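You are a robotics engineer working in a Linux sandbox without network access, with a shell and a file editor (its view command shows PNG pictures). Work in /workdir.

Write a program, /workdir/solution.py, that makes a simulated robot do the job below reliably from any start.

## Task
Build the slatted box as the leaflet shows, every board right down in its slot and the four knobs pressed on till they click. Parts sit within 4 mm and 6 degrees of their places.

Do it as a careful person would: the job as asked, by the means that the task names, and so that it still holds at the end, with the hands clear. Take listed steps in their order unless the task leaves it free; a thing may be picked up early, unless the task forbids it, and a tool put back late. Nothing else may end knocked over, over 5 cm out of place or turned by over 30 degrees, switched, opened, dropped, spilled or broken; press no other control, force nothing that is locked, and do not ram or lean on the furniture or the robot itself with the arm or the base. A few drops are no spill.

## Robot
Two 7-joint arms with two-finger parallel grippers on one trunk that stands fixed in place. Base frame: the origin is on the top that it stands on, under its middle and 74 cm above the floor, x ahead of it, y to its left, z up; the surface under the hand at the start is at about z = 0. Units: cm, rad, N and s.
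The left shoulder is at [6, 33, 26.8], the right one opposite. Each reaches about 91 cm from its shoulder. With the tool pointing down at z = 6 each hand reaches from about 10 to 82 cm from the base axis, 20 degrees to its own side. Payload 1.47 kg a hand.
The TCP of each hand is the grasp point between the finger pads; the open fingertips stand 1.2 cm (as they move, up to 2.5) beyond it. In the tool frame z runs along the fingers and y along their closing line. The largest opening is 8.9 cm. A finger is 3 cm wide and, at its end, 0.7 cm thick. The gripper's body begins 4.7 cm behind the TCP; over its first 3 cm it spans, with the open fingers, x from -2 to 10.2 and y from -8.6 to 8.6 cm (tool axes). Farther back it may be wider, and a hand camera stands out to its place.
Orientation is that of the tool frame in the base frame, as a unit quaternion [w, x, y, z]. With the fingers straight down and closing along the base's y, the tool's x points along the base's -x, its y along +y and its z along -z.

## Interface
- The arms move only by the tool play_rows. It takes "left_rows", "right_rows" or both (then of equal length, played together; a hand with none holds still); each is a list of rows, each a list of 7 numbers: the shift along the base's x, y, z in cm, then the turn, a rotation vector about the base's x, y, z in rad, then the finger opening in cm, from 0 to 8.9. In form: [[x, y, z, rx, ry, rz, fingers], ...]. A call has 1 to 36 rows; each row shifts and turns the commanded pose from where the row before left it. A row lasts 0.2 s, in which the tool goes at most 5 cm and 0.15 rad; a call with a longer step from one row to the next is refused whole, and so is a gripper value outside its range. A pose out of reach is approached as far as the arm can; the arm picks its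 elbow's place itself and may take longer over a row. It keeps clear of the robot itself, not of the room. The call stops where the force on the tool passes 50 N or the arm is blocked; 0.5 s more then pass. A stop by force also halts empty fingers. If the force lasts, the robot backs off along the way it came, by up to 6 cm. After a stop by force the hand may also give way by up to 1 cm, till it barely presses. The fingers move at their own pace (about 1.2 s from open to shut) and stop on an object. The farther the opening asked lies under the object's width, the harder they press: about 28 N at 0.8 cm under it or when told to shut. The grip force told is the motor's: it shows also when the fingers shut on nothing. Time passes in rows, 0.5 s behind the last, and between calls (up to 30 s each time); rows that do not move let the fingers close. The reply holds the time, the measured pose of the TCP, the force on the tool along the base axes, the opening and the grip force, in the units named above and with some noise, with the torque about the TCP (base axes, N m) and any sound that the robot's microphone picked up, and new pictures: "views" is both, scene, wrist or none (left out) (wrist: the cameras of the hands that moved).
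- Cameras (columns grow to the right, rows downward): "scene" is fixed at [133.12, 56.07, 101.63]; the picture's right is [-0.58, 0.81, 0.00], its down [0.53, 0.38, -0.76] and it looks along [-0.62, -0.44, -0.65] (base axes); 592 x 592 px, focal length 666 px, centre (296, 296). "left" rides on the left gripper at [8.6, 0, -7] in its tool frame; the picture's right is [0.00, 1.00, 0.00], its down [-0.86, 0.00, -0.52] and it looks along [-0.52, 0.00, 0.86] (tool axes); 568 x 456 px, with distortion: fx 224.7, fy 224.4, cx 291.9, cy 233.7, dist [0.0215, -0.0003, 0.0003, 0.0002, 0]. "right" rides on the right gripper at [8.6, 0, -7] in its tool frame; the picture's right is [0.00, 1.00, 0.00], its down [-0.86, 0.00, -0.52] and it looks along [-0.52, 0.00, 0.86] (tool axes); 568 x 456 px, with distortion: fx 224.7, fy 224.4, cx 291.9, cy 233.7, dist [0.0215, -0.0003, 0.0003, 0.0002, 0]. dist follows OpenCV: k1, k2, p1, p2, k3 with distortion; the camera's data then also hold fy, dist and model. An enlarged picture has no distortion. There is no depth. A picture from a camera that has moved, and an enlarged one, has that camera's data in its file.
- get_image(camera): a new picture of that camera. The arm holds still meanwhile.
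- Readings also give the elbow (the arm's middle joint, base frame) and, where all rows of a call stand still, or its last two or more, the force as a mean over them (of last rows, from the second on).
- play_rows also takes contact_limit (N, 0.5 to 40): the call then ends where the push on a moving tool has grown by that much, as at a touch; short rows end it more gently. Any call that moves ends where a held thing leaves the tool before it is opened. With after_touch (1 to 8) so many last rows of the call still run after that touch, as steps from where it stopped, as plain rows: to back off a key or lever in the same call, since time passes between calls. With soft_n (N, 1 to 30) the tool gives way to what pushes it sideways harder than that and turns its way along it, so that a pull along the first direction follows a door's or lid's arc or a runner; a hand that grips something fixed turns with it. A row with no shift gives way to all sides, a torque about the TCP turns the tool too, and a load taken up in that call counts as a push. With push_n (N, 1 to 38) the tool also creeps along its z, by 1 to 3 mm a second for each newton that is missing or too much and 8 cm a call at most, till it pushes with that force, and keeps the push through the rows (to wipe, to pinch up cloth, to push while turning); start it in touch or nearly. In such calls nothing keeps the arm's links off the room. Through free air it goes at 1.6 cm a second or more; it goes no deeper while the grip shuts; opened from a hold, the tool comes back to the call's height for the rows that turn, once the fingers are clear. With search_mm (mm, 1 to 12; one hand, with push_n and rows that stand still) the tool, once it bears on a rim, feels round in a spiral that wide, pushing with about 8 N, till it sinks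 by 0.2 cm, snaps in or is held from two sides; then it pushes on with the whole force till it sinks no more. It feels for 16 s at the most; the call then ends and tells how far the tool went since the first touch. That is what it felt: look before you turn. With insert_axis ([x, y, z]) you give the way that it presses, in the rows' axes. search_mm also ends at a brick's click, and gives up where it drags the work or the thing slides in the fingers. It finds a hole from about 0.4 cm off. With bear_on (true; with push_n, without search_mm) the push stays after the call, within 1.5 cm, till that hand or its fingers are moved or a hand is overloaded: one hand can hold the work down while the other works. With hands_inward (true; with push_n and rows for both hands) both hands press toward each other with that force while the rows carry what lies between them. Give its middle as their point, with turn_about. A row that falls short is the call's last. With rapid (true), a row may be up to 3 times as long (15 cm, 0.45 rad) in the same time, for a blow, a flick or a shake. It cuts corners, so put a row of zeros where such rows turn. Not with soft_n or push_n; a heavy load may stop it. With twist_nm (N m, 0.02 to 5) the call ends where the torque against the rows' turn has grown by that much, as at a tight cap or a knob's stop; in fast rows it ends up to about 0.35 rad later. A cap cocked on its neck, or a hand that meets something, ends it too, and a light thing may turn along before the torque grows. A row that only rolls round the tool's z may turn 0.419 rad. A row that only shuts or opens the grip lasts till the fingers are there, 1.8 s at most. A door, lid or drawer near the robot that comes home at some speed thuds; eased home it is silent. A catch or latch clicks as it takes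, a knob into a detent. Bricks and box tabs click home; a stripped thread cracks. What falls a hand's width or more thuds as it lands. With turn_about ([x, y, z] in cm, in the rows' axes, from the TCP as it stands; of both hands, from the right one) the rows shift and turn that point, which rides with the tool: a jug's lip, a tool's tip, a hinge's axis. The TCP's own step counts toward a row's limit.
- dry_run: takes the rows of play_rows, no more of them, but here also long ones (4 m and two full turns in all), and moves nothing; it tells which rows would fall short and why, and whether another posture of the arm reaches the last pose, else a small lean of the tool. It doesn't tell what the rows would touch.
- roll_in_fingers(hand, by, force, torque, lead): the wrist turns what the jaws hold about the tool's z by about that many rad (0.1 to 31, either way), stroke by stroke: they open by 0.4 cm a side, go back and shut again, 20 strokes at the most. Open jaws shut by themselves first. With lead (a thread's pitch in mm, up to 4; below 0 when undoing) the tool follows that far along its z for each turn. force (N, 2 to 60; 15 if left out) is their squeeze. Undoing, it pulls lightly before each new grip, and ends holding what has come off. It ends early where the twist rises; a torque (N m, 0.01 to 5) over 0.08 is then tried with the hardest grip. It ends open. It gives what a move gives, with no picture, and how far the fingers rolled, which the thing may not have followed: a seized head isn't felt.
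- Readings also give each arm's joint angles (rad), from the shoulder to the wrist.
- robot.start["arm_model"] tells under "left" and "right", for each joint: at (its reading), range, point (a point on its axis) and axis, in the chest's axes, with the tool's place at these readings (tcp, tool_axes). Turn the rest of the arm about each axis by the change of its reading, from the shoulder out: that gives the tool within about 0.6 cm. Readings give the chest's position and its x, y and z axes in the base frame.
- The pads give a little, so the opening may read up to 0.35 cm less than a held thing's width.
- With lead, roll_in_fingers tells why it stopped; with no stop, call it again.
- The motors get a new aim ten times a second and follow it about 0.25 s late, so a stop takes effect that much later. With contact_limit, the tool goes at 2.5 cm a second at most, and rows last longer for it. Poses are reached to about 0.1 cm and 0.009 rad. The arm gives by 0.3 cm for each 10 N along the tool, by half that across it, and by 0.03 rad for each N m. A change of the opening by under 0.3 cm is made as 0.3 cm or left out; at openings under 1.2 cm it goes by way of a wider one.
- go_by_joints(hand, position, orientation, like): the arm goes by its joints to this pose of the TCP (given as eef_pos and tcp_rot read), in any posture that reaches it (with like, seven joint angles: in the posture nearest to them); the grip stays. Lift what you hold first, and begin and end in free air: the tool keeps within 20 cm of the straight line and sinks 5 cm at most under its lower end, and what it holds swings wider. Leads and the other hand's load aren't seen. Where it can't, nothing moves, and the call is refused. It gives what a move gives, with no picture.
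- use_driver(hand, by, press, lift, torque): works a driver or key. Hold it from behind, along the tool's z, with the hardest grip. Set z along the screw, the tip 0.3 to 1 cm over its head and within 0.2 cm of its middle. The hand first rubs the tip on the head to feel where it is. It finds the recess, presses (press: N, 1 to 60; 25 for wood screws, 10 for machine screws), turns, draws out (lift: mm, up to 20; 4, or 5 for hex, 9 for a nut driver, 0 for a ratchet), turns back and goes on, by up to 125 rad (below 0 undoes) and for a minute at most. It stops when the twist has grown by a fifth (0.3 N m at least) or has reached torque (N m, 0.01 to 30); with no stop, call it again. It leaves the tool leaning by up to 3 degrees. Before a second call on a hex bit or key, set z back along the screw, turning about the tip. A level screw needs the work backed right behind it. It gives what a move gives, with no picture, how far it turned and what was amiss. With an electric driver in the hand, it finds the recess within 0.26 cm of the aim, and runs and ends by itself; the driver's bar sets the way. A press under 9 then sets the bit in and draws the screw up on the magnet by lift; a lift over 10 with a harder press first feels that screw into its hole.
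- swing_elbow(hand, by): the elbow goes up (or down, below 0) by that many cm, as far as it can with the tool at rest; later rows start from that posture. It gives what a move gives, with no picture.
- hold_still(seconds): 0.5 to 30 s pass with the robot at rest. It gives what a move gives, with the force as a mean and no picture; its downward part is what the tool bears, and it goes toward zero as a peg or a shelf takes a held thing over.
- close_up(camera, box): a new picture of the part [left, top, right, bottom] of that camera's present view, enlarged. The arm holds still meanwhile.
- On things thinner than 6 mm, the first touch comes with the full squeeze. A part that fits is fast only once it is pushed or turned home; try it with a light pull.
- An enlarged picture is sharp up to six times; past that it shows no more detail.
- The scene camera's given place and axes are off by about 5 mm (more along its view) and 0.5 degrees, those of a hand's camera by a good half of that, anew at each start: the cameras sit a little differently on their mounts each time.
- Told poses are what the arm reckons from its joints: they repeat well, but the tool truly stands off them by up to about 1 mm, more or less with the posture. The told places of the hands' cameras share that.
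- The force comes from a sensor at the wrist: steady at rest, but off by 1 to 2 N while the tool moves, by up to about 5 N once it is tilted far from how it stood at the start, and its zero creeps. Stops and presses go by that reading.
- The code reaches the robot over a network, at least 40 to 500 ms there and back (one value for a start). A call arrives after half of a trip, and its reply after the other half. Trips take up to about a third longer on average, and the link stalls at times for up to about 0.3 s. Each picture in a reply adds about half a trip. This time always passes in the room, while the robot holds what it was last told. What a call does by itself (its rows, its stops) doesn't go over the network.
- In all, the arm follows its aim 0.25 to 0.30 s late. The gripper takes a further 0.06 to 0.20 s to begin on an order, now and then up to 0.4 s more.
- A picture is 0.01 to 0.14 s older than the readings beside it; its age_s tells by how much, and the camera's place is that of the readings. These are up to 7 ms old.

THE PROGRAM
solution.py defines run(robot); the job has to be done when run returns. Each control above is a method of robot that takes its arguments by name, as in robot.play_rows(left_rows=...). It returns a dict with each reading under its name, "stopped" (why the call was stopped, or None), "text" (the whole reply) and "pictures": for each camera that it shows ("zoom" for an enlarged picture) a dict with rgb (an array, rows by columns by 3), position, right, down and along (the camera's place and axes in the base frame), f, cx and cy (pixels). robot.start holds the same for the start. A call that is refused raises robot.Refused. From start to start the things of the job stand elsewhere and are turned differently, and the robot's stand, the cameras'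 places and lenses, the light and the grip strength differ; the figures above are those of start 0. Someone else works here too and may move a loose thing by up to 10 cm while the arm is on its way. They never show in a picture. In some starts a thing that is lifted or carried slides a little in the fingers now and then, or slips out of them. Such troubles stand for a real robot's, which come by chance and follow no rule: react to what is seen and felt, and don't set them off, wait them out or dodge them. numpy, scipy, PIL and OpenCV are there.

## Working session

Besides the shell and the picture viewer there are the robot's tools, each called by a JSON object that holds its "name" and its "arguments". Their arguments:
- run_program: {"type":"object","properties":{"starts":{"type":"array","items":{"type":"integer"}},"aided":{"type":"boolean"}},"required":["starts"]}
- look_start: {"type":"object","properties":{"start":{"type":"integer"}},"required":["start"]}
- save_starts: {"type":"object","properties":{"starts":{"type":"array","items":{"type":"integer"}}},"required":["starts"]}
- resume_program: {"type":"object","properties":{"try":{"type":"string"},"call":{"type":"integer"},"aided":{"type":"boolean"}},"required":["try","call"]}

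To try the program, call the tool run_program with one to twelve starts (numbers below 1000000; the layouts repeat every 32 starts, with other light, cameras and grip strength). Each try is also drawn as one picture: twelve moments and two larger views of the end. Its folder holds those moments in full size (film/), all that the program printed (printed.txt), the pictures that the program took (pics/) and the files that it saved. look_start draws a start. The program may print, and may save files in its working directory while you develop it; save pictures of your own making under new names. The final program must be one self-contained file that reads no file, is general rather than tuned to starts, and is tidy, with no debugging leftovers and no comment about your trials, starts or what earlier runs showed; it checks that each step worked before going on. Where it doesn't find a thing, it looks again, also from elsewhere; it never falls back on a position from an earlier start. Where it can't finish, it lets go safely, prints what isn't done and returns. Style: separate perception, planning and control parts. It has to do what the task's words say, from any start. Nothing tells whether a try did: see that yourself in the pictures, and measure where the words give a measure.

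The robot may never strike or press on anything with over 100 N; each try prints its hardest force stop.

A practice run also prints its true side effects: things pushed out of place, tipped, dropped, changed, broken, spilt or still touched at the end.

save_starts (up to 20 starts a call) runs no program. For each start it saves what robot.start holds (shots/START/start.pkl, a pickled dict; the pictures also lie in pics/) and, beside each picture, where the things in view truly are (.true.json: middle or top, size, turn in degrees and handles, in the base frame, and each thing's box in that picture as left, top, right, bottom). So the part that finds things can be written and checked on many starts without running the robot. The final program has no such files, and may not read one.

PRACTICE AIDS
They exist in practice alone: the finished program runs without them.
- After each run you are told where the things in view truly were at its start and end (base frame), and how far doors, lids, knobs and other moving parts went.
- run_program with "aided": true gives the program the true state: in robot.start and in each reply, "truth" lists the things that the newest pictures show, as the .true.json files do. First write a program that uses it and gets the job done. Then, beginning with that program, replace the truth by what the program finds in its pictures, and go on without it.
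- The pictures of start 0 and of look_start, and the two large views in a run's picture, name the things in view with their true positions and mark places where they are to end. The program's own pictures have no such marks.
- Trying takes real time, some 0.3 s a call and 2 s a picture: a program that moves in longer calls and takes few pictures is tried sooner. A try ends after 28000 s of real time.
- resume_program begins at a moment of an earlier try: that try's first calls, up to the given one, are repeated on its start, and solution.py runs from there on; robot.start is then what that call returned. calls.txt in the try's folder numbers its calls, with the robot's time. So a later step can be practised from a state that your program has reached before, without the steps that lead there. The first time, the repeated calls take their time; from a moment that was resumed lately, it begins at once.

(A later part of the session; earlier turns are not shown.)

```bash
cd /workdir && ls && wc -l src/*.py && cat edit.py && cat build.py
```

```text
aim.py
build.py
cases
colours.pkl
core.py
dragtest.py
drop.py
drop2.py
drop3.py
drop4.py
dv.py
e1.py
e2.py
e3.py
e4.py
e5.py
e6.py
e7.py
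e8.py
e9.py
edit.py
ev.sh
exp1.py
exp2.py
geo.py
hook.py
j.py
leaflets.pkl
lib0.py
lib1.py
log.txt
mont.py
o1.txt
o2.txt
pics
pq.py
pv.py
pz.py
q1.py
reach.py
replay.py
replay.txt
runs
seg.sh
shots
slips.py
sol_v21.py
sol_v24.py
sol_v26.py
solution.py
src
src_v16
src_v17
src_v18
src_v19
src_v20
src_v21
src_v22
src_v23
src_v24
src_v25
src_v26
src_v27
start0
stats.py
sw.py
t1.py
t10.py
t11.py
t12.py
t13.py
t14.py
t15.py
t16.py
t17.py
t18.py
t19.py
t2.py
t20.py
t21.py
t22.py
t23.py
t24.py
t25.py
t26.py
t27.py
t28.py
t29.py
t3.py
t30.py
t31.py
t32.py
t33.py
t34.py
t35.py
t36.py
t37.py
t38.py
t39.py
t39_0.pkl
t39_1.pkl
t4.py
t40.py
t41.py
t42.py
t43.py
t44.py
t45.py
t46.py
t47.py
t48.py
t49.py
t5.py
t50.py
t51.py
t52.py
t53.py
t54.py
t55.py
t55_0.pkl
t55_1.pkl
t6.py
t7.py
t8.py
t9.py
tab.py
th.py
tp0.txt
tp1.txt
tp_old.txt
tplan.py
   171 src/a_geometry.py
   220 src/b_kit.py
   581 src/c_perception.py
   500 src/d_planning.py
   198 src/e_control.py
   461 src/f_job.py
  2131 total
def sub(path, old, new):
    s = open(path).read()
    assert s.count(old) == 1, (path, s.count(old), old)
    open(path, 'w').write(s.replace(old, new))
def between(path, start, end, new):
    s = open(path).read()
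    a = s.index(start); b = s.index(end, a) if end else len(s)
    open(path, 'w').write(s[:a] + new + s[b:])
A, B, C, D, E, F = ('src/%s.py' % n for n in ('a_geometry', 'b_kit', 'c_perception', 'd_planning', 'e_control', 'f_job'))
import glob,sys
src=''.join(open(f).read() for f in sorted(glob.glob('/workdir/src/[a-y]_*.py')))
open('/workdir/core.py','w').write(src)
extra=''.join('\n\n'+open(f).read() for f in sys.argv[1:] if f!='-')
if len(sys.argv)>1: open('/workdir/solution.py','w').write(src+extra)
```

```bash
cd /workdir && cat src/a_geometry.py src/b_kit.py
```

```text
"""Builds the slatted box: posts, divider, end boards, green slats, cream slats, knobs.

Lengths are in cm, angles in degrees unless said otherwise; poses are 4x4 matrices in the base frame.
The parts of this file: geometry, the kit, perception, planning, control, the job.
"""
import itertools
from contextlib import suppress
from dataclasses import dataclass, field, replace
from functools import cached_property, lru_cache

import cv2
import numpy as np
from scipy.ndimage import gaussian_filter1d
from scipy.spatial import ConvexHull
from scipy.spatial.distance import cdist
from scipy.spatial.transform import Rotation


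# ======================================================================================================
# Geometry
# ======================================================================================================

def wrap(angle):
    return (angle + 180.0) % 360.0 - 180.0


def unit(vector):
    return vector / np.linalg.norm(vector)


def frame(position=(0, 0, 0), yaw=0.0, pitch=0.0, roll=0.0):
    pose = np.eye(4)
    pose[:3, :3] = Rotation.from_euler("ZYX", [yaw, pitch, roll], degrees=True).as_matrix()
    pose[:3, 3] = position
    return pose


def small_motion(step):
    """The pose of a shift step[:3] and a turn step[3:] (a rotation vector, rad)."""
    pose = np.eye(4)
    pose[:3, :3] = Rotation.from_rotvec(step[3:]).as_matrix()
    pose[:3, 3] = step[:3]
    return pose


def inverse(pose):
    return np.linalg.inv(pose)


def apply(pose, points):
    return np.asarray(points, float) @ pose[:3, :3].T + pose[:3, 3]


def shifted(pose, shift):
    moved = pose.copy()
    moved[:3, 3] += shift
    return moved


def at_height(pose, z):
    return shifted(pose, (0, 0, z - pose[2, 3]))


def yaw_of(pose):
    return np.degrees(np.arctan2(pose[1, 0], pose[0, 0]))


def lean_of(pose):
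    return np.degrees(np.arccos(np.clip(pose[2, 2], -1, 1)))


def step_between(first, second):
    """The shift and the turn (a rotation vector, rad), in the base's axes, from one pose to another."""
    return np.r_[(second - first)[:3, 3], Rotation.from_matrix(second[:3, :3] @ first[:3, :3].T).as_rotvec()]


def is_near(first, second, distance, angle):
    step = step_between(first, second)
    return np.linalg.norm(step[:3]) < distance and np.degrees(np.linalg.norm(step[3:])) < angle


def stepped(pose, step):
    moved = shifted(pose, step[:3])
    moved[:3, :3] = Rotation.from_rotvec(step[3:]).as_matrix() @ pose[:3, :3]
    return moved


def tool_pose(position, heading, tilt=0.0, roll=0.0):
    """The tool pointing down with its camera toward `heading`, the fingers tilted that way and rolled across it."""
    return frame(position, heading, roll=roll) @ frame(pitch=-tilt, roll=180.0)


def heading_of(tool):
    return np.degrees(np.arctan2(tool[0, 1], -tool[1, 1]))


def tilt_of(tool):
    return np.degrees(np.arctan2(tool[2, 0], -tool[2, 2]))


def roll_of(tool):
    return np.degrees(np.arcsin(np.clip(-tool[2, 1], -1, 1)))


class Solid:
    """A convex body of one colour; its skin is a set of points spread over it."""

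    def __init__(self, corners, colour):
        hull = ConvexHull(np.asarray(corners, float))
        self.corners = hull.points[hull.vertices]
        self.planes = np.unique(np.round(hull.equations, 6), axis=0)
        self.colour = colour
        self.centre = (self.corners.min(0) + self.corners.max(0)) / 2
        self.radius = np.linalg.norm(self.corners - self.centre, axis=1).max()
        ribs = {tuple(sorted(pair)) for face in hull.simplices for pair in itertools.combinations(face, 2)}
        skin = np.vstack([np.linspace(a, b, 2 + int(np.linalg.norm(b - a) / 0.6))
                          for a, b in hull.points[sorted(ribs)]])
        self.skin = skin[np.unique(np.round(skin / 0.4), axis=0, return_index=True)[1]]

    @property
    def marks(self):
        """Points just under the skin, which show in its colour even if the body is a little off."""
        return self.skin + 0.35 * np.tanh(self.centre - self.skin)

    def distance(self, points):
        """How far points lie outside the nearest face; below zero inside."""
        return (points @ self.planes[:, :3].T + self.planes[:, 3]).max(1)

    def entry(self, origin, rays):
        """How far unit rays go from the origin till they meet the body; infinite where they miss it."""
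        depth = np.full(len(rays), np.inf)
        offset = self.centre - origin
        near = np.flatnonzero(offset @ offset - np.maximum(rays @ offset, 0) ** 2 <= self.radius ** 2)
        if len(near):
            slope = rays[near] @ self.planes[:, :3].T
            slope[np.abs(slope) < 1e-9] = 1e-9
            reach = -(self.planes[:, :3] @ origin + self.planes[:, 3]) / slope
            enter = np.where(slope < 0, reach, -np.inf).max(1)
            leave = np.where(slope > 0, reach, np.inf).min(1)
            depth[near] = np.where((enter < leave) & (enter > 0), enter, np.inf)
        return depth


def block(xs, ys, zs, colour, top_bevel=0.0):
    corners = [(x, y, z) for x in xs for y in ys for z in (zs[0], zs[1] - top_bevel)]
    corners += [(x, y, zs[1]) for x in (xs[0] + top_bevel, xs[1] - top_bevel)
                for y in (ys[0] + top_bevel, ys[1] - top_bevel)]
    return Solid(corners, colour)


def turned(profile, colour, sides=24):
    """A body of revolution about z from (radius, z) pairs."""
    angles = np.linspace(0, 2 * np.pi, sides, endpoint=False)
    return Solid([(r * np.cos(a), r * np.sin(a), z) for r, z in profile for a in angles], colour)


def plank(outline, colour, thickness=0.7, bevel=0.15):
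    """A board in the xz plane with bevelled edges, from its convex outline (counter-clockwise)."""
    outline = np.asarray(outline, float)
    along = np.roll(outline, -1, 0) - outline
    inward = np.column_stack([-along[:, 1], along[:, 0]]) / np.linalg.norm(along, axis=1)[:, None]
    before = np.roll(inward, 1, 0)
    face = outline + bevel * (inward + before) / (1 + (inward * before).sum(1))[:, None]
    return Solid([(x, side * y, z) for ring, y in ((outline, thickness / 2 - bevel), (face, thickness / 2))
                  for x, z in ring for side in (-1, 1)], colour)


def clipped_rectangle(xs, zs, cut):
    (x0, x1), (z0, z1) = xs, zs
    return [(x0 + cut, z0), (x1 - cut, z0), (x1, z0 + cut), (x1, z1 - cut),
            (x1 - cut, z1), (x0 + cut, z1), (x0, z1 - cut), (x0, z0 + cut)]


# ======================================================================================================
# The kit: shapes of the parts (origin under the middle, x along them) and their places in the box
# ======================================================================================================

FLOOR_TOP = 1.8
MORTISE_X, MORTISE_Y = 10.7, 6.2
GROOVE_OFFSET = 0.28          # the grooves lie this far outward of the middle of a post
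POST_TENON, POST_TOP, PIN_TOP = 1.2, 10.6, 11.5
POST_LENGTH = POST_TOP - POST_TENON
DIVIDER_TENON = 1.2
BOARD_HEIGHT, SLAT_HEIGHT, THICKNESS = 9.2, 4.6, 0.7
POST_WIDTH, KNOB_WIDTH = 2.6, 2.9
KNOB_TIPS_BACK, KNOB_ON_SIDE = 42.0, 112.0     # the most lean from which a knob stands up, and the lean where it lies
CORNERS = ((-1, -1, 0), (1, -1, 90), (1, 1, 180), (-1, 1, 270))   # with the yaw that faces the grooves in


def post_shape(grooved):
    sections = [((-1.3, 1.3), (-1.3, 1.3))]
    if grooved:
        sections = [((-1.3, 0.6), (-1.3, 0.6)), ((-1.3, 1.3), (-1.3, -0.7)), ((-1.3, -0.7), (-1.3, 1.3)),
                    ((0.15, 1.3), (0.15, 1.3))]
    return [block(xs, ys, (POST_TENON, POST_TOP), "teal", 0.06) for xs, ys in sections] + [
        turned([(0.4, POST_TOP), (0.4, PIN_TOP - 0.12), (0.3, PIN_TOP)], "wood"),
        block((-0.69, 0.69), (-0.69, 0.69), (0, POST_TENON), "tenon")]


def divider_shape():
    arc = [(4.7 + 1.2 * np.cos(a), 8.0 + 1.2 * np.sin(a)) for a in np.linspace(0, np.pi / 2, 6)]
    outline = [(-5.9, DIVIDER_TENON), (5.9, DIVIDER_TENON)] + arc + [(-x, z) for x, z in arc[::-1]]
    return [plank(outline, "mint"), block((-2.97, 2.97), (-0.33, 0.33), (0, DIVIDER_TENON), "mint")]


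def end_board_shape():
    """The board round its hand hole."""
    stiles = [plank(clipped_rectangle(xs, (0, BOARD_HEIGHT), 0.4), "sage") for xs in ((-5.5, -2.75), (2.75, 5.5))]
    return stiles + [plank([(-5, low), (5, low), (5, high), (-5, high)], "sage")
                     for low, high in ((0, 5.6), (7.7, BOARD_HEIGHT))]


def slat_shape(colour):
    ears = [plank(clipped_rectangle(xs, (0, SLAT_HEIGHT), 0.38), colour) for xs in ((-10, -8.45), (8.45, 10))]
    return ears + [plank([(-9.5, 0.3), (9.5, 0.3), (9.5, 4.3), (-9.5, 4.3)], colour)]


def leaflet_shape():
    """The sheet on its stand (origin in the middle of its foot, x out of it) and the larger prints on it."""
    slope = np.radians(60)

    def on_sheet(outline, colour, layer=0.0):
        return Solid([(layer + lift - up * np.cos(slope), across, up * np.sin(slope))
                      for across, up in outline for lift in (0.05, 0.1)], colour)

    def dot(across, up, radius):
        angles = np.linspace(0, 2 * np.pi, 10, endpoint=False)
        return on_sheet(zip(across + radius * np.cos(angles), up + radius * np.sin(angles)), "pink", 0.1)

    section = ((0, 0), (-15.3, 26.6), (-16.0, 26.2), (-0.8, 0))
    return [Solid([(x, y, z) for x, z in section for y in (-21.3, 21.3)], "plain"),
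            block((-17, 0), (-21.3, 21.3), (0, 0.5), "plain"),
            on_sheet([(8.05, 1.0), (19.0, 1.0), (19.0, 8.05), (8.05, 8.05)], "wood"),
            on_sheet([(-15.9, 25.1), (-8.8, 22.3), (-11.5, 18.9), (-18.6, 22.0)], "wood"),
            dot(-8.0, 8.65, 0.8), dot(-1.9, 8.4, 0.45), dot(-3.75, 6.3, 0.45), dot(3.5, 6.3, 0.45),
            *(dot(across, up, 0.6) for across in (8.85, 18.15) for up in (1.85, 7.2))]


SHAPES = {
    "floor": [block((-12.5, 12.5), (-8, 8), (0, FLOOR_TOP), "wood")],
    "post": post_shape(grooved=True),
    "divider": divider_shape(),
    "end board": end_board_shape(),
    "green slat": slat_shape("sage"),
    "cream slat": slat_shape("cream"),
    "knob": [turned([(1.45, 0), (1.45, 1.45), (1.08, 2.0), (0.5, 2.3)], "pink")],
    "post holder": [block((-5.2, 5.2), (-5.2, 5.2), (0, 2.2), "wood")],
    "board holder": [block((-5, 5), (-6, 6), (0, 2.4), "wood")],
    "slat holder": [block((-6, 6), (-8, 8), (0, 2.4), "wood")],
    "leaflet": leaflet_shape(),
}

PLAIN_POST = post_shape(grooved=False)    # stands for a post whose grooves haven't been seen yet


def square_rim(x, y, half_x, half_y):
    return [(x + sx * half_x, y + sy * half_y, FLOOR_TOP) for sx, sy, _ in CORNERS]


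# The rims of the holes that show dark, counter-clockwise as seen from outside.
HOLES = {"floor": [square_rim(sx * MORTISE_X, sy * MORTISE_Y, 0.735, 0.735) for sx, sy, _ in CORNERS]
         + [square_rim(0, 0, 0.39, 3.03)],
         "knob": [[(0.44 * np.sin(angle), 0.44 * np.cos(angle), 0.08) for angle in np.arange(12) * np.pi / 6]]}

# How the parts come: for each holder the depth of its slots and what stands in them.
HOLDERS = {
    "post holder": (1.2, [("post", (x, y, 1.0)) for x in (-3.1, 3.1) for y in (-3.1, 3.1)]),
    "board holder": (1.6, [("end board", (0, -4.3, 0.8)), ("divider", (0, 0, 0.8)), ("end board", (0, 4.3, 0.8))]),
    "slat holder": (1.9, [("cream slat", (0, 6.3, 0.5)), ("green slat", (0, 2.1, 0.5)),
                          ("cream slat", (0, -2.1, 0.5)), ("green slat", (0, -6.3, 0.5))]),
}

# The leaflet's steps in their order: the kind of part, how deep it goes in, its places on the floor board.
STEPS = [
    ("post", POST_TENON,
     [frame((sx * MORTISE_X, sy * MORTISE_Y, FLOOR_TOP - POST_TENON), yaw) for sx, sy, yaw in CORNERS]),
    ("divider", DIVIDER_TENON, [frame((0, 0, FLOOR_TOP - DIVIDER_TENON), 90)]),
    ("end board", POST_LENGTH, [frame((s * (MORTISE_X + GROOVE_OFFSET), 0, FLOOR_TOP), 90) for s in (-1, 1)]),
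    ("green slat", POST_LENGTH, [frame((0, s * (MORTISE_Y + GROOVE_OFFSET), FLOOR_TOP)) for s in (-1, 1)]),
    ("cream slat", POST_LENGTH - SLAT_HEIGHT,
     [frame((0, s * (MORTISE_Y + GROOVE_OFFSET), FLOOR_TOP + SLAT_HEIGHT)) for s in (-1, 1)]),
    ("knob", PIN_TOP - POST_TOP,
     [frame((sx * MORTISE_X, sy * MORTISE_Y, FLOOR_TOP + POST_LENGTH)) for sx, sy, _ in CORNERS]),
]

# The turns about its upright axis that leave a part as it was.
SYMMETRY = {"post": (0,), "divider": (0, 180), "end board": (0, 180), "green slat": (0, 180),
            "cream slat": (0, 180), "knob": tuple(range(0, 360, 15))}
FITTING_TURNS = {**SYMMETRY, "post": (0, 90, 180, 270)}     # with which it goes into a slot at all


class Thing:
    """Something on the table or in a hand, and where it is believed to be; a part that has fallen has no seat."""

    def __init__(self, kind, pose, solids=None, seat=None):
        self.kind = kind
        self.pose = pose
        self.solids = solids or SHAPES[kind]
        self.seat = seat
        self.setbacks = []        # the hands and tilts with which it couldn't be gripped
        self.dead_ends = []       # the places from which it had to be dragged

    @property
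    def position(self):
        return self.pose[:3, 3]

    @property
    def middle(self):
        return apply(self.pose, (0, 0, self.height / 2))

    @property
    def height(self):
        return max(solid.corners[:, 2].max() for solid in self.solids)

    @property
    def support(self):
        """The holder or floor board that it stands in, if any."""
        return self.seat and self.seat.support

    def corners(self):
        return apply(self.pose, np.vstack([solid.corners for solid in self.solids]))

    def skin(self):
        return apply(self.pose, np.vstack([solid.skin for solid in self.solids]))

    def distance(self, points):
        local = apply(inverse(self.pose), points)
        return np.min([solid.distance(local) for solid in self.solids], axis=0)


def gap_between(moving, obstacles):
    """The least gap between a thing and obstacles, as far as it is under 3 cm."""
    gap, skin = 3.0, moving.skin()
    for obstacle in obstacles:
        other = obstacle.skin()
        low, high = np.maximum(skin.min(0), other.min(0)) - gap, np.minimum(skin.max(0), other.max(0)) + gap
        for points, body in ((skin, obstacle), (other, moving)):
            near = ((points > low) & (points < high)).all(1)
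            if near.any():
                gap = min(gap, body.distance(points[near]).min())
    return gap


@dataclass(eq=False)
class Seat:
    """A place for a part: in the frame of a support, or without one on the table."""
    kind: str
    place: np.ndarray
    support: Thing | None
    depth: float              # how deep the part goes in
    turns: tuple              # the turns with which it may go there
    setbacks: list = field(default_factory=list)      # the hands and tilts with which it didn't get in

    @property
    def pose(self):
        return self.place if self.support is None else self.support.pose @ self.place


def table_seat(pose):
    return Seat("knob", pose, None, 0.0, SYMMETRY["knob"])


def fingertip_reach(opening):
    """How far the fingertips stand beyond the TCP; the fingers swing on 5.5 cm links."""
    return np.sqrt(5.5 ** 2 - (opening / 2 - 0.89) ** 2) - 3.0


def fingertip_drop(opening, tilt):
    """How far the fingers' lowest corner is below the TCP."""
    return fingertip_reach(opening) * np.cos(np.radians(tilt)) + 1.62 * abs(np.sin(np.radians(tilt)))


@lru_cache(None)
def hand_shape(opening):
    """The gripper with its camera and wrist, in the tool frame."""
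    tip, inner = fingertip_reach(opening), opening / 2
    solids = [Solid([(x * depth, y * width, z) for depth, width, z in ((2.1, 5.0, -4.7), (3.8, 5.6, -14))
                     for x in (-1, 1) for y in (-1, 1)], "hand"),
              turned([(4.5, -14), (6.0, -20), (6.0, -32)], "hand", sides=10),
              Solid([(x, y, z) for x, z in ((-2, -7.4), (-5, -7.9), (-7, -9.5), (-7, -16), (-2, -16))
                     for y in (-2.8, 2.8)], "hand")]
    for side in (-1, 1):
        solids += [block((-1.62, 1.62), sorted((side * inner, side * (inner + 0.72))), (tip - 4.6, tip), "hand"),
                   block((-1.1, 1.1), sorted((side * inner, side * (inner + 1.42))), (tip - 4.6, tip - 1.25), "hand"),
                   Solid([(x, side * y, z) for x in (-1.75, 1.75)
                          for y, z in ((inner, tip - 4), (inner + 1.9, tip - 4), (inner + 4.4, tip - 6.2),
                                       (max(inner + 4.4, 6.8), -6.5), (5, -9), (1, -7), (inner, tip - 6))], "hand")]
    return solids


CAMERA_HOUSING = block((2.0, 10.7), (-1.8, 1.8), (-12, -6.0), "hand")     # with its bracket
```

```bash
cd /workdir && sed -n 1,300p src/c_perception.py
```

```text
# ======================================================================================================
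# Perception: shapes are found by their colours, then laid onto the edges in the pictures
# ======================================================================================================

# The hue of each paint as (log R/G, log B/G), with the table taken as white.
HUES = {"plain": (0.0, 0.0), "wood": (0.21, -0.32), "teal": (-0.22, -0.05), "sage": (-0.20, -0.18),
        "mint": (-0.41, -0.27), "cream": (0.06, -0.15), "pink": (0.43, 0.11)}
PAINTS = set(HUES) - {"plain"}
EDGE_STEP = 4.0               # pixels between the points at which an outline is checked

# How far a pose may be off, as three shifts (cm) and three turns (rad) in its own axes.
ON_TABLE = (2.0, 2.0, 0.08, 0.003, 0.003, 0.2)
ON_MOUNT = (0.3, 0.3, 0.3, 0.006, 0.006, 0.006)
IN_SLOT = (0.25, 0.08, 0.05, 0.015, 0.004, 0.015)
ALONG_SLOT = (1.0, 0.02, 0.02, 0.002, 0.002, 0.002)
IN_HAND = (0.2, 0.04, 0.4, 0.004, 0.05, 0.004)
LET_GO = (0.1, 0.1, 0.4, 0.01, 0.015, 0.01)
FALLEN = (0.7, 0.7, 0.7, 0.15, 0.15, 0.15)
AS_FOUND = (0.2, 0.2, 0.2, 0.02, 0.02, 0.02)
FLAT = (2.0, 2.0, 0.02, 0.001, 0.001, 0.2)
FIXED = (1e-6,) * 6
SWINGS = (0, -10, 10, -22, 22, -36, 36, -50, 50, -65, 65, -80, 80)    # of a part about the line of the fingers
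SWELL = 0.02                  # by which all edges in a picture may show too far out or in


@dataclass
class Camera:
    """What has been learnt about a camera: how it truly sits on its mount, and its colour cast."""
    mount: np.ndarray
    cast: np.ndarray | None = None


class View:
    """An undistorted picture and where it was taken from; `blockers` stand in front of the lens."""

    def __init__(self, camera, picture, blockers=()):
        self.camera, self.blockers = camera, list(blockers)
        self.rgb = picture["rgb"].astype(np.float32)
        self.focal = picture["f"]
        self.centre = np.array([picture["cx"], picture["cy"]]) - 0.5
        self.told = np.eye(4)
        self.told[:3] = np.column_stack([picture[key] for key in ("right", "down", "along", "position")])

    @property
    def pose(self):
        return self.told @ self.camera.mount

    def project(self, points):
        """The pixels and the depths of points."""
        local = apply(inverse(self.pose), points)
        return self.centre + self.focal * local[..., :2] / np.maximum(local[..., 2:], 0.1), local[..., 2]

    def rays(self, pixels):
        rays = np.column_stack([(pixels - self.centre) / self.focal, np.ones(len(pixels))]) @ self.pose[:3, :3].T
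        return rays / np.linalg.norm(rays, axis=1)[:, None]

    def contains(self, pixels, margin=4):
        return ((pixels > margin) & (pixels < np.array(self.rgb.shape[1::-1]) - margin)).all(-1)

    def trace(self, pixels, scene):
        """For each pixel the distance, the thing and the colour that ought to show there."""
        rays = self.rays(pixels)
        distance = np.full(len(rays), np.inf)
        owner, colour = np.full(len(rays), None), np.full(len(rays), "plain", object)
        for thing in [*scene, *self.blockers]:
            into = inverse(thing.pose)
            origin, local_rays = apply(into, self.pose[:3, 3]), rays @ into[:3, :3].T
            for solid in thing.solids:
                entry = solid.entry(origin, local_rays)
                nearer = entry < distance
                distance[nearer], owner[nearer], colour[nearer] = entry[nearer], thing, solid.colour
        return distance, owner, colour

    def mask_without(self, things):
        """Zero where these things show, one elsewhere."""
        mask = np.ones(self.rgb.shape[:2], np.float32)
        for thing in things:
            for solid in thing.solids:
                pixels, depth = self.project(apply(thing.pose, solid.skin))
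                if (depth > 1).sum() > 2:
                    cv2.fillConvexPoly(mask, cv2.convexHull(pixels[depth > 1].astype(np.int32)), 0)
        return cv2.erode(mask, np.ones((5, 5)))

    @cached_property
    def hue(self):
        level = np.log(cv2.GaussianBlur(self.rgb, (0, 0), 0.9) + 4)
        hue = level[..., [0, 2]] - level[..., [1]]
        if self.camera.cast is None:
            table = self.project(np.mgrid[40:70, -45:45, 0:1].reshape(3, -1).T)[0]
            table = table[self.contains(table)][None]
            brightness = sample(level[..., 1], table)[0]
            self.camera.cast = np.median(sample(hue, table)[0][brightness > np.percentile(brightness, 30)], axis=0)
        return hue - self.camera.cast

    @cached_property
    def likeness(self):
        """For each paint, how likely each pixel is to show it."""
        odds = {paint: (1 + (hue_gap(self.hue, paint) / 0.11) ** 2) ** -4 for paint in HUES}
        total = sum(odds.values()) + 1e-4
        return {paint: (value / total).astype(np.float32) for paint, value in odds.items()}


def hue_gap(hues, paint):
    """How far hues lie from a paint's, which deepens in the shade."""
    pure = np.array(HUES[paint], np.float32)
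    shade = np.clip(hues @ pure / (pure @ pure + 1e-9), 0.85, 1.5)
    return np.linalg.norm(hues - shade[..., None] * pure, axis=-1)


def sample(image, pixels):
    return cv2.remap(np.ascontiguousarray(image), pixels.astype(np.float32), None, cv2.INTER_LINEAR,
                     borderMode=cv2.BORDER_REPLICATE)


def walk_round(view, ring):
    """Points at even steps of pixels round a closed line, and its outward normals in the picture."""
    pixels, depth = view.project(ring)
    sides = np.roll(pixels, -1, 0) - pixels
    lengths = np.linalg.norm(sides, axis=1) + 1e-9
    ends = np.cumsum(lengths)
    stations = np.arange(EDGE_STEP / 2, ends[-1], EDGE_STEP)
    side = np.searchsorted(ends, stations)
    share = 1 - (ends[side] - stations) / lengths[side]
    after = (side + 1) % len(ring)
    share = share * depth[side] / (share * depth[side] + (1 - share) * depth[after])
    points = ring[side] + share[:, None] * (ring[after] - ring[side])
    sense = np.sign(cv2.contourArea(pixels.astype(np.float32), oriented=True))
    return points, sense * np.column_stack([sides[side, 1], -sides[side, 0]]) / lengths[side, None]


@dataclass
class Edge:
    """A stretch of a thing's outline in a view."""
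    points: np.ndarray
    normals: np.ndarray       # outward, in the picture
    paint: str
    backdrop: np.ndarray | None     # the hues beyond it; None round a hole in the paint


def outline(view, thing, scene):
    """The edges of a thing that ought to show in a view."""
    loops = []
    for solid in thing.solids:
        corners = apply(thing.pose, solid.corners)
        pixels, depth = view.project(corners)
        if solid.colour in PAINTS and depth.min() > 1:
            hull = cv2.convexHull(pixels.astype(np.float32), returnPoints=False)[:, 0]
            loops.append((corners[hull], solid.colour, False))
    for rim in HOLES.get(thing.kind, []) if loops else []:
        rim = apply(thing.pose, rim)
        if unit(np.cross(rim[1] - rim[0], rim[2] - rim[1])) @ unit(view.pose[:3, 3] - rim[0]) > 0.25:
            loops.append((rim, thing.solids[0].colour, True))
    for ring, paint, is_hole in loops:
        points, normals = walk_round(view, ring)
        inside = view.contains(view.project(points)[0], margin=6)
        points, normals = points[inside], normals[inside]
        if len(points):
            pixels = view.project(points)[0]
            traced = view.trace(np.vstack([pixels - 1.5 * normals, pixels + 3 * normals]), scene)
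            (_, beyond), (owner, neighbour), (within, without) = (np.split(values, 2) for values in traced)
            if is_hole:
                shows = (owner == thing) & (neighbour == thing)
            else:
                shows = (owner == thing) & (within == paint) & (without != paint) & (without != "hand")
                shows &= beyond > np.linalg.norm(points - view.pose[:3, 3], axis=1) - 1.0
            if shows.any():
                backdrop = np.array([HUES.get(colour, HUES["plain"]) for colour in without[shows]])
                yield Edge(points[shows], normals[shows], paint, None if is_hole else backdrop)


def find_edge(view, edge, reach):
    """Where, within `reach` along the normals, the paint really ends: the pixels, and whether it does."""
    pixels, depth = view.project(edge.points)
    span = np.clip(reach * view.focal / depth, 2.5, 60)[:, None]
    steps = np.arange(-int(span.max()) - 6, int(span.max()) + 7)
    lines = pixels[:, None] + steps[None, :, None] * edge.normals[:, None]
    profile = sample(view.rgb, lines)
    slope = gaussian_filter1d(profile, 0.9, axis=1, order=1)
    contrast = np.linalg.norm(slope, axis=2) / (gaussian_filter1d(profile.mean(2), 2.0, axis=1) + 40)
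    gap = hue_gap(sample(view.hue, lines), edge.paint)
    if edge.backdrop is None:
        ending = np.roll(1 - gap / 0.3, -3, axis=1) * (slope.sum(2) > 0)
    else:
        match = np.maximum(1 - gap / (hue_gap(edge.backdrop, edge.paint)[:, None] + 0.02), 0)
        match = gaussian_filter1d(match, 0.8, axis=1)
        ending = np.roll(match, 3, axis=1) - np.roll(match, -3, axis=1)
    peaks = (contrast >= np.roll(contrast, 1, axis=1)) & (contrast >= np.roll(contrast, -1, axis=1))
    usable = peaks & (np.abs(steps) <= span) & (ending > 0.25) & (contrast > 0.025) & view.contains(lines)
    merit = np.where(usable, ending * np.sqrt(contrast) / (1 + (steps / span) ** 2), 0)
    rows, best = np.arange(len(pixels)), np.clip(merit.argmax(1), 1, len(steps) - 2)
    before, at, after = (contrast[rows, best + k] for k in (-1, 0, 1))
    exact = steps[best] + np.clip(0.5 * (before - after) / np.minimum(before - 2 * at + after, -1e-9), -0.5, 0.5)
    return pixels + exact[:, None] * edge.normals, merit.max(1) > 0


def fit(views, things, scene, spread, reach=1.0, pivot=None, calibrate=False):
    """Moves things as one body, about the pivot or the first of them, till their outlines meet the edges.

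    With `calibrate` the views' camera is moved on its mount as well.
    """
    start = (things[0].pose if pivot is None else pivot).copy()
    relative = [inverse(start) @ thing.pose for thing in things]
    camera = views[0].camera
    mount, body, state = camera.mount, start, np.zeros(12 + len(views))
    stiffness = np.r_[spread, ON_MOUNT if calibrate else FIXED, [SWELL] * len(views)] ** -2.0
    for span in np.geomspace(reach, 0.12, 3 + int(3 * reach)):
        matches = []
        for view, thing in itertools.product(views, things):
            for edge in outline(view, thing, scene):
                targets, found = find_edge(view, edge, span)
                matches.append((view, apply(inverse(body), edge.points[found]), edge.normals[found], targets[found]))
        for _ in range(4):
            curvature, gradient = np.diag(stiffness), stiffness * state
            for view, points, normals, targets in matches:
                into_view = inverse(view.pose) @ body
                local = apply(into_view, points)
                pixel = local[:, 2] / view.focal
                swell = np.tile([other is view for other in views], (len(points), 1))
                miss = (normals * (view.centre + local[:, :2] / pixel[:, None] - targets)).sum(1) * pixel
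                miss += swell @ state[12:]
                pull = np.column_stack([normals, -(normals * local[:, :2]).sum(1) / local[:, 2]])
                own_pull = pull @ into_view[:3, :3]
                slopes = np.hstack([own_pull, np.cross(points, own_pull), -pull, -np.cross(local, pull), swell])
                weights = 2 * pixel / (0.025 ** 2 + (0.3 * pixel) ** 2)
                weights /= (1 + (miss / (span / 3 + pixel / 2)) ** 2) ** 2
                curvature = curvature + slopes.T @ (weights[:, None] * slopes)
                gradient = gradient + slopes.T @ (weights * miss)
            state = state - np.linalg.solve(curvature, gradient)
            body = start @ small_motion(state[:6])
            if calibrate:
                camera.mount = mount @ small_motion(state[6:12])
        for thing, place in zip(things, relative):
            thing.pose = body @ place


def outline_met(views, things, scene):
    """How many cm of the things' outlines ought to show in the views, and how many of them do.

    An edge isn't missed where the picture is overexposed.
    """
    due = met = 0.0
    for view, thing in itertools.product(views, things):
        for edge in outline(view, thing, scene):
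            pixels, depth = view.project(edge.points)
            found = find_edge(view, edge, 0.12)[1]
            glaring = sample(view.rgb, (pixels - 2 * edge.normals)[None])[0].max(1) > 248
            due += EDGE_STEP * depth[found | ~glaring].sum() / view.focal
            met += EDGE_STEP * depth[found].sum() / view.focal
    return due, met


def agreement(views, things, scene):
    """The share of the things' outlines that the views bear out; zero if too little of them shows."""
    due, met = outline_met(views, things, scene)
    return met / due if due > 2.0 else 0.0


def best_coloured(views, part, poses, others, lead=0.0):
    """That of the poses of a part which the colours in the views bear out best; the first has a lead in square cm."""
    guesses, scores = [Thing(part.kind, pose, part.solids) for pose in poses], np.zeros(len(poses))
    scores[0] = lead
    for view in views:
        pixels = 3 * np.argwhere(view.mask_without(guesses)[::3, ::3].T == 0)
        area = (3 * view.project(part.middle)[1] / view.focal) ** 2
        distance, _, backdrop = view.trace(pixels, others)
        for k, guess in enumerate(guesses):
            nearest, _, colours = view.trace(pixels, [guess])
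            colours = np.where(nearest < distance, colours, backdrop)
            for colour in set(colours):
                likeness = view.likeness[{"tenon": "wood", "hand": "plain"}.get(colour, colour)]
                scores[k] += area * likeness.T[tuple(pixels[colours == colour].T)].sum()
    return poses[scores.argmax()]


def likely_poses(views, things, others, count):
    """The poses on the table of the first thing at which the things, as one body, best match their colours.

    Colours that the others account for are left out.
    """
    cell, margin = 0.5, 60
    grid = np.mgrid[15:85:cell, -70:70:cell].transpose(1, 2, 0)
    marks = [(point, solid.colour) for thing in things for solid in thing.solids if solid.colour in PAINTS
             for point in apply(inverse(things[0].pose) @ thing.pose, solid.marks)]
    marks = [marks[i] for i in np.random.default_rng(0).permutation(len(marks))[:200]]
    masks = [view.mask_without([*others, *view.blockers]) for view in views]

    @lru_cache(None)
    def layer(height, paint):
        total, seen = 0.06, 0.3
        for view, mask in zip(views, masks):
            pixels, depth = view.project(np.dstack([grid, np.full(grid.shape[:2], height)]))
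            shows = view.contains(pixels) * (depth > 1) * sample(mask, pixels)
            painted = 0.7 * view.likeness[paint] + 0.3 * (1 - view.likeness["plain"])
            total, seen = total + shows * sample(painted, pixels), seen + shows
        return np.pad((total / seen).astype(np.float32), margin)

    yaws = [0] if things[0].kind == "knob" else range(0, 360, 5)
    scores = np.zeros((len(yaws), *grid.shape[:2]), np.float32)
```

```bash
cd /workdir && sed -n 300,600p src/c_perception.py
```

```text
    scores = np.zeros((len(yaws), *grid.shape[:2]), np.float32)
    for score, yaw in zip(scores, yaws):
        for (x, y, z), (_, colour) in zip(apply(frame(yaw=yaw), [point for point, _ in marks]), marks):
            i, j = margin + round(x / cell), margin + round(y / cell)
            score += layer(round(2 * z) / 2, colour)[i:i + grid.shape[0], j:j + grid.shape[1]]
    poses = []
    for _ in range(count):
        k, i, j = np.unravel_index(scores.argmax(), scores.shape)
        poses.append(frame([*grid[i, j], 0], yaws[k]))
        like = np.abs(wrap(np.array(yaws) - yaws[k])) < 25
        scores[like, max(i - 5, 0):i + 6, max(j - 5, 0):j + 6] = 0
    return poses


def paint_evidence(view, points, paint, others):
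    """How much a view speaks for a paint at points, or against it; zero where other things hide or explain it."""
    pixels = np.dstack(np.meshgrid(*(np.arange(0, size, 2) for size in view.rgb.shape[1::-1])))
    distance, owner, colour = view.trace(pixels.reshape(-1, 2), others)
    distance[(colour == paint) | [thing is not None and thing.kind == "leaflet" for thing in owner]] = 0
    telling = cv2.erode(np.minimum(distance, 1000).reshape(pixels.shape[:2]), np.ones((3, 3)))
    pixels, depth = view.project(points)
    shows = view.contains(pixels) & (depth > 1)
    shows &= np.linalg.norm(points - view.pose[:3, 3], axis=-1) < sample(telling, pixels / 2) + 0.5
    return shows * (sample(view.likeness[paint], pixels) - 0.4)


def likely_falls(views, part, others, count):
    """The poses, however turned, at which a part best fills the space where the views show its paint."""
    cell, low, shape = 0.5, np.array([10, -75, -0.25]), np.array([160, 300, 32])
    cells = low + cell * np.moveaxis(np.indices(shape), 0, -1)
    paint, middle = part.solids[0].colour, np.array([0, 0, part.height / 2])
    evidence = sum(paint_evidence(view, cells.reshape(shape[0], -1, 3), paint, others) for view in views)
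    evidence = evidence.reshape(shape)
    evidence[..., 0] = -1
    rng, swarm = np.random.default_rng(0), 400
    marks = rng.permutation(np.vstack([solid.marks for solid in part.solids if solid.colour == paint]))[:120] - middle

    def merit_of(middles, turns):
        points = middles[:, None] + marks @ turns.as_matrix().transpose(0, 2, 1)
        indices = np.clip(np.round((points - low) / cell).astype(int), 0, shape - 1)
        return evidence[tuple(indices.T)].mean(0)

    weights = np.maximum(evidence, 0).ravel() ** 4 + 1e-12
    middles = rng.choice(cells.reshape(-1, 3), swarm, p=weights / weights.sum())
    turns = Rotation.from_quat(rng.normal(size=(swarm, 4)))
    merits = merit_of(middles, turns)
    for boldness in np.geomspace(1, 0.03, 400):
        tried = (middles + rng.normal(0, 2.0 * boldness, (swarm, 3)),
                 Rotation.from_rotvec(rng.normal(0, 0.6 * boldness, (swarm, 3))) * turns)
        gains = merit_of(*tried) - merits
        better = gains > 0
        middles[better], turns[better], merits[better] = tried[0][better], tried[1][better], (merits + gains)[better]
    poses = []
    for best in np.argsort(-merits):
        pose = small_motion(np.r_[middles[best], turns[best].as_rotvec()]) @ frame(-middle)
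        if len(poses) < count and not any(is_near(pose @ frame(yaw=turn), other, 2.0, 25)
                                          for other in poses for turn in FITTING_TURNS[part.kind]):
            poses.append(pose)
    return poses


def knob_lies(knob, pose):
    """The ways in which a knob may lie about at this pose; they differ mainly in where its socket shows."""
    middle = np.array([0, 0, knob.height / 2])
    return [frame(apply(pose, middle), yaw, lean) @ frame(-middle)
            for lean, yaws in ((0, 1), (105, 9), (155, 4)) for yaw in np.arange(yaws) * 360 / yaws]


def carry_along(things, pose):
    """Moves things as one body so that the first comes to the pose."""
    motion = pose @ inverse(things[0].pose)
    for thing in things:
        thing.pose = motion @ thing.pose


def ranked(views, things, others, poses, spread):
    """Fits things as one body from each of these poses of the first: (agreement, fitted pose), best first."""
    before, scene, results = things[0].pose, [*things, *others], []
    for pose in poses:
        carry_along(things, pose)
        fit(views, things, scene, spread, reach=1.5)
        due, met = outline_met(views, things, scene)
        results.append((2 * met - due, met / max(due, 5.0), things[0].pose))
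    carry_along(things, before)
    return [result[1:] for result in sorted(results, key=lambda result: -result[0])]


def locate(views, things, others, count=4):
    """Looks for things that stand together anywhere on the table: (agreement, pose of the first), best first."""
    return ranked(views, things, others, likely_poses(views, things, others, count), ON_TABLE)


def rest_on_table(part):
    lowest = part.corners()[:, 2].min()
    if lowest < 0.3:
        part.pose = shifted(part.pose, (0, 0, -lowest))


def best_lie(views, part, others, poses):
    """Fits a fallen part from each of these poses: (agreement, pose) of the best that neither floats nor is sunk."""
    for share, pose in ranked(views, [part], others, poses, FALLEN):
        lying = Thing(part.kind, pose)
        rest_on_table(lying)
        if -0.62 < min(lying.corners()[:, 2].min(), gap_between(lying, others)) < 1.2:
            return share, lying.pose
    return 0.0, poses[0]


def tell_ends_apart(views, part, others):
    """Turns a post end over end if its pin shows where its tenon was thought to be."""
    if part.kind == "post":
        flipped = part.pose @ frame((0, 0, POST_TENON + POST_TOP), roll=180)
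        part.pose = best_coloured(views, part, [part.pose, flipped], others, lead=0.2)


def groove_turn(view, post, scene):
    """By how much a post has to be turned for its grooves to be where they show; None if that isn't plain."""
    def shade(xs, ys):
        spots = apply(post.pose, [(x, y, POST_TOP) for x in xs for y in ys])
        pixels = view.project(spots)[0]
        shows = view.contains(pixels) & (view.trace(pixels, [t for t in scene if t is not post])[0]
                                         > np.linalg.norm(spots - view.pose[:3, 3], axis=1))
        return np.log(sample(view.rgb, pixels[None])[0] + 4) if shows.all() else None

    deep, across = np.linspace(0.8, 1.15, 3), np.linspace(-0.55, 0.0, 4)
    corners = shade((-1.1, -0.95, 0.95, 1.1), (-1.1, -0.95, 0.95, 1.1))
    merits = {}
    for turn, (sx, sy) in {0: (1, 1), 90: (-1, 1), 180: (-1, -1), -90: (1, -1)}.items():
        grooves = [shade(sx * deep, sy * across), shade(sx * across, sy * deep)]
        if corners is None or any(groove is None for groove in grooves):
            return None
        merits[turn] = min(np.median(np.linalg.norm(groove - np.median(corners, axis=0), axis=1)) for groove in grooves)
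    best, second = sorted(merits, key=merits.get, reverse=True)[:2]
    return best if merits[best] > 1.5 * merits[second] + 0.05 else None


def flattened(pose):
    return frame((*pose[:2, 3], 0), yaw_of(pose))


class Scene:
    """All that is known to be on the table or in a hand."""

    def __init__(self):
        self.things = []

    def of_kind(self, kind):
        return [thing for thing in self.things if thing.kind == kind]

    def group(self, thing):
        """The things that stand or move together with this one, the lowest first."""
        base = thing.support or thing
        return [base, *(other for other in self.things if other.support is base)]

    def apart_from(self, things):
        return [thing for thing in self.things if thing not in things]

    def discover(self, views, kind):
        """Takes note of the floor board, the leaflet or a holder with its parts, if the views show it."""
        base = Thing(kind, frame())
        depth, slots = HOLDERS.get(kind, (0, ()))
        group = [base, *(Thing(part, frame(place), PLAIN_POST if part == "post" else None,
                               Seat(part, frame(place), base, depth, FITTING_TURNS[part])) for part, place in slots)]
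        share, pose = locate(views, group, self.things)[0]
        if share > 0.55:
            carry_along(group, pose)
            self.things += group

    def discover_knobs(self, views):
        """Takes note of the knobs on the table that weren't known."""
        for share, pose in locate(views, [Thing("knob", frame())], self.things, count=10):
            if share > 0.7 and all(np.linalg.norm((pose - knob.pose)[:3, 3]) > 2 for knob in self.of_kind("knob")):
                self.things.append(Thing("knob", flattened(pose), seat=table_seat(flattened(pose))))

    def track(self, views, thing, reach=1.2):
        """Brings the pose of a thing and its group up to date; False if it isn't about where it was."""
        group = self.group(thing)
        before = group[0].pose
        carry_along(group, flattened(before))
        fit(views, group, self.things, ON_TABLE, reach)
        if agreement(views, group, self.things) > (0.45 if is_near(group[0].pose, before, 0.4, 1.5) else 0.65):
            return True
        carry_along(group, before)
        return False

    def relocate(self, views, thing):
        """Finds a thing and its group that have been moved; False if the views don't show them."""
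        group = self.group(thing)
        poses = [pose for share, pose in locate(views, group, self.apart_from(group), count=6) if share > 0.65]
        if poses:
            alike = [pose for pose in poses if np.linalg.norm((pose - poses[0])[:2, 3]) < 0.7]
            carry_along(group, min(alike, key=lambda pose: abs(yaw_of(inverse(group[0].pose) @ pose))))
        return bool(poses)

    def calibrate(self, views, floor):
        """Learns from views of the floor board how their camera sits on its mount; False if they disagree."""
        camera, before = views[0].camera, floor.pose
        floor.pose = flattened(before)
        fit(views, [floor], self.things, FLAT, reach=2.0, calibrate=True)
        if all(agreement([view], [floor], self.things) > 0.8 for view in views):
            return True
        camera.mount, floor.pose = np.eye(4), before
        return False

    def align(self, view, things, reach=0.8):
        """Corrects this one view by things whose poses are known; False if they don't show as they should."""
        known, view.camera = view.camera, replace(view.camera)
        fit([view], things, self.things, FIXED, reach, calibrate=True)
        if agreement([view], things, self.things) > 0.5:
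            return True
        view.camera = known
        return False

    def follow_in_hand(self, views, part, tool):
        """Corrects the pose of a part that may have slid or swung in the fingers."""
        believed, poses = part.pose, []
        for swing in (0,) if part.kind == "knob" else SWINGS:
            part.pose = tool @ frame(pitch=swing) @ inverse(tool) @ believed
            fit(views, [part], self.things, IN_HAND, reach=1.2, pivot=tool)
            share = agreement(views, [part], self.things)
            if share > 0.85 and not swing:
                return
            if share > 0.35 or not swing:
                poses.append(part.pose if share > 0.35 else believed)
        part.pose = best_coloured(views, part, poses, self.apart_from([part]), lead=0.5)

    def find_seated(self, views, part, seat, lost):
        """Takes note if a part, lost at this pose, has dropped into a seat; a holder's long slot lets it slide."""
        before, others = part.pose, self.apart_from([part])
        turn = min(seat.turns, key=lambda turn: abs(wrap(yaw_of(inverse(seat.pose) @ lost) - turn)))
        part.pose = seat.pose @ frame(yaw=turn)
        if seat.support.kind in ("board holder", "slat holder"):
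            along = [part.pose @ frame((shift, 0, 0)) for shift in (0, -1, 1, -2, 2, -3, 3)]
            poses = [pose for _, pose in ranked(views, [part], others, along, ALONG_SLOT)]
            part.pose = best_coloured(views, part, poses, others)
        elif seat.support.kind == "post holder":
            part.solids = PLAIN_POST
        if self.misfit(views, part) < 0.8:
            part.seat = seat
            return True
        part.pose = before
        return False

    def find_fallen(self, views, part, least_share):
        """Finds a part however it lies; False if the views don't show it."""
        others = self.apart_from([part])
        part.solids = PLAIN_POST if part.kind == "post" else part.solids
        share, pose = best_lie(views, part, others, likely_falls(views, part, others, 10))
        if part.kind == "knob":
            share, pose = best_lie(views, part, others, knob_lies(part, pose))
        if share < least_share:
            return False
        if part.kind.endswith("slat") and pose[2, 2] < 0:     # it is the same either way up
            pose = pose @ frame((0, 0, SLAT_HEIGHT), roll=180)
        part.pose, part.seat = pose, None
        tell_ends_apart(views, part, others)
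        if part.kind == "knob" and lean_of(part.pose) < 20 and part.position[2] < 0.8:
            part.pose = flattened(part.pose)
            part.seat = table_seat(part.pose)
        return True

    def refit(self, views, part):
        """Corrects the pose of a part that is in no seat; False if it doesn't show about there."""
        fit(views, [part], self.things, AS_FOUND)
        tell_ends_apart(views, part, self.apart_from([part]))
        rest_on_table(part)
        return agreement(views, [part], self.things) > 0.5

    def read_grooves(self, view):
        for post in self.things:
            if post.solids is PLAIN_POST and post.seat:
                turn = groove_turn(view, post, self.things)
                if turn is not None:
                    post.pose, post.solids = post.pose @ frame(yaw=turn), SHAPES["post"]

    def misfit(self, views, part, least_share=0.55):
        """How far a part shows from where it is believed to be; infinite if it doesn't show there."""
        believed, corners = part.pose, part.corners()
        fit(views, [part], self.things, LET_GO, reach=1.0)
        share, shifts = agreement(views, [part], self.things), part.corners() - corners
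        part.pose = believed
        return max(np.linalg.norm(shifts.mean(0)), shifts[:, 2].max()) if share > least_share else np.inf
```

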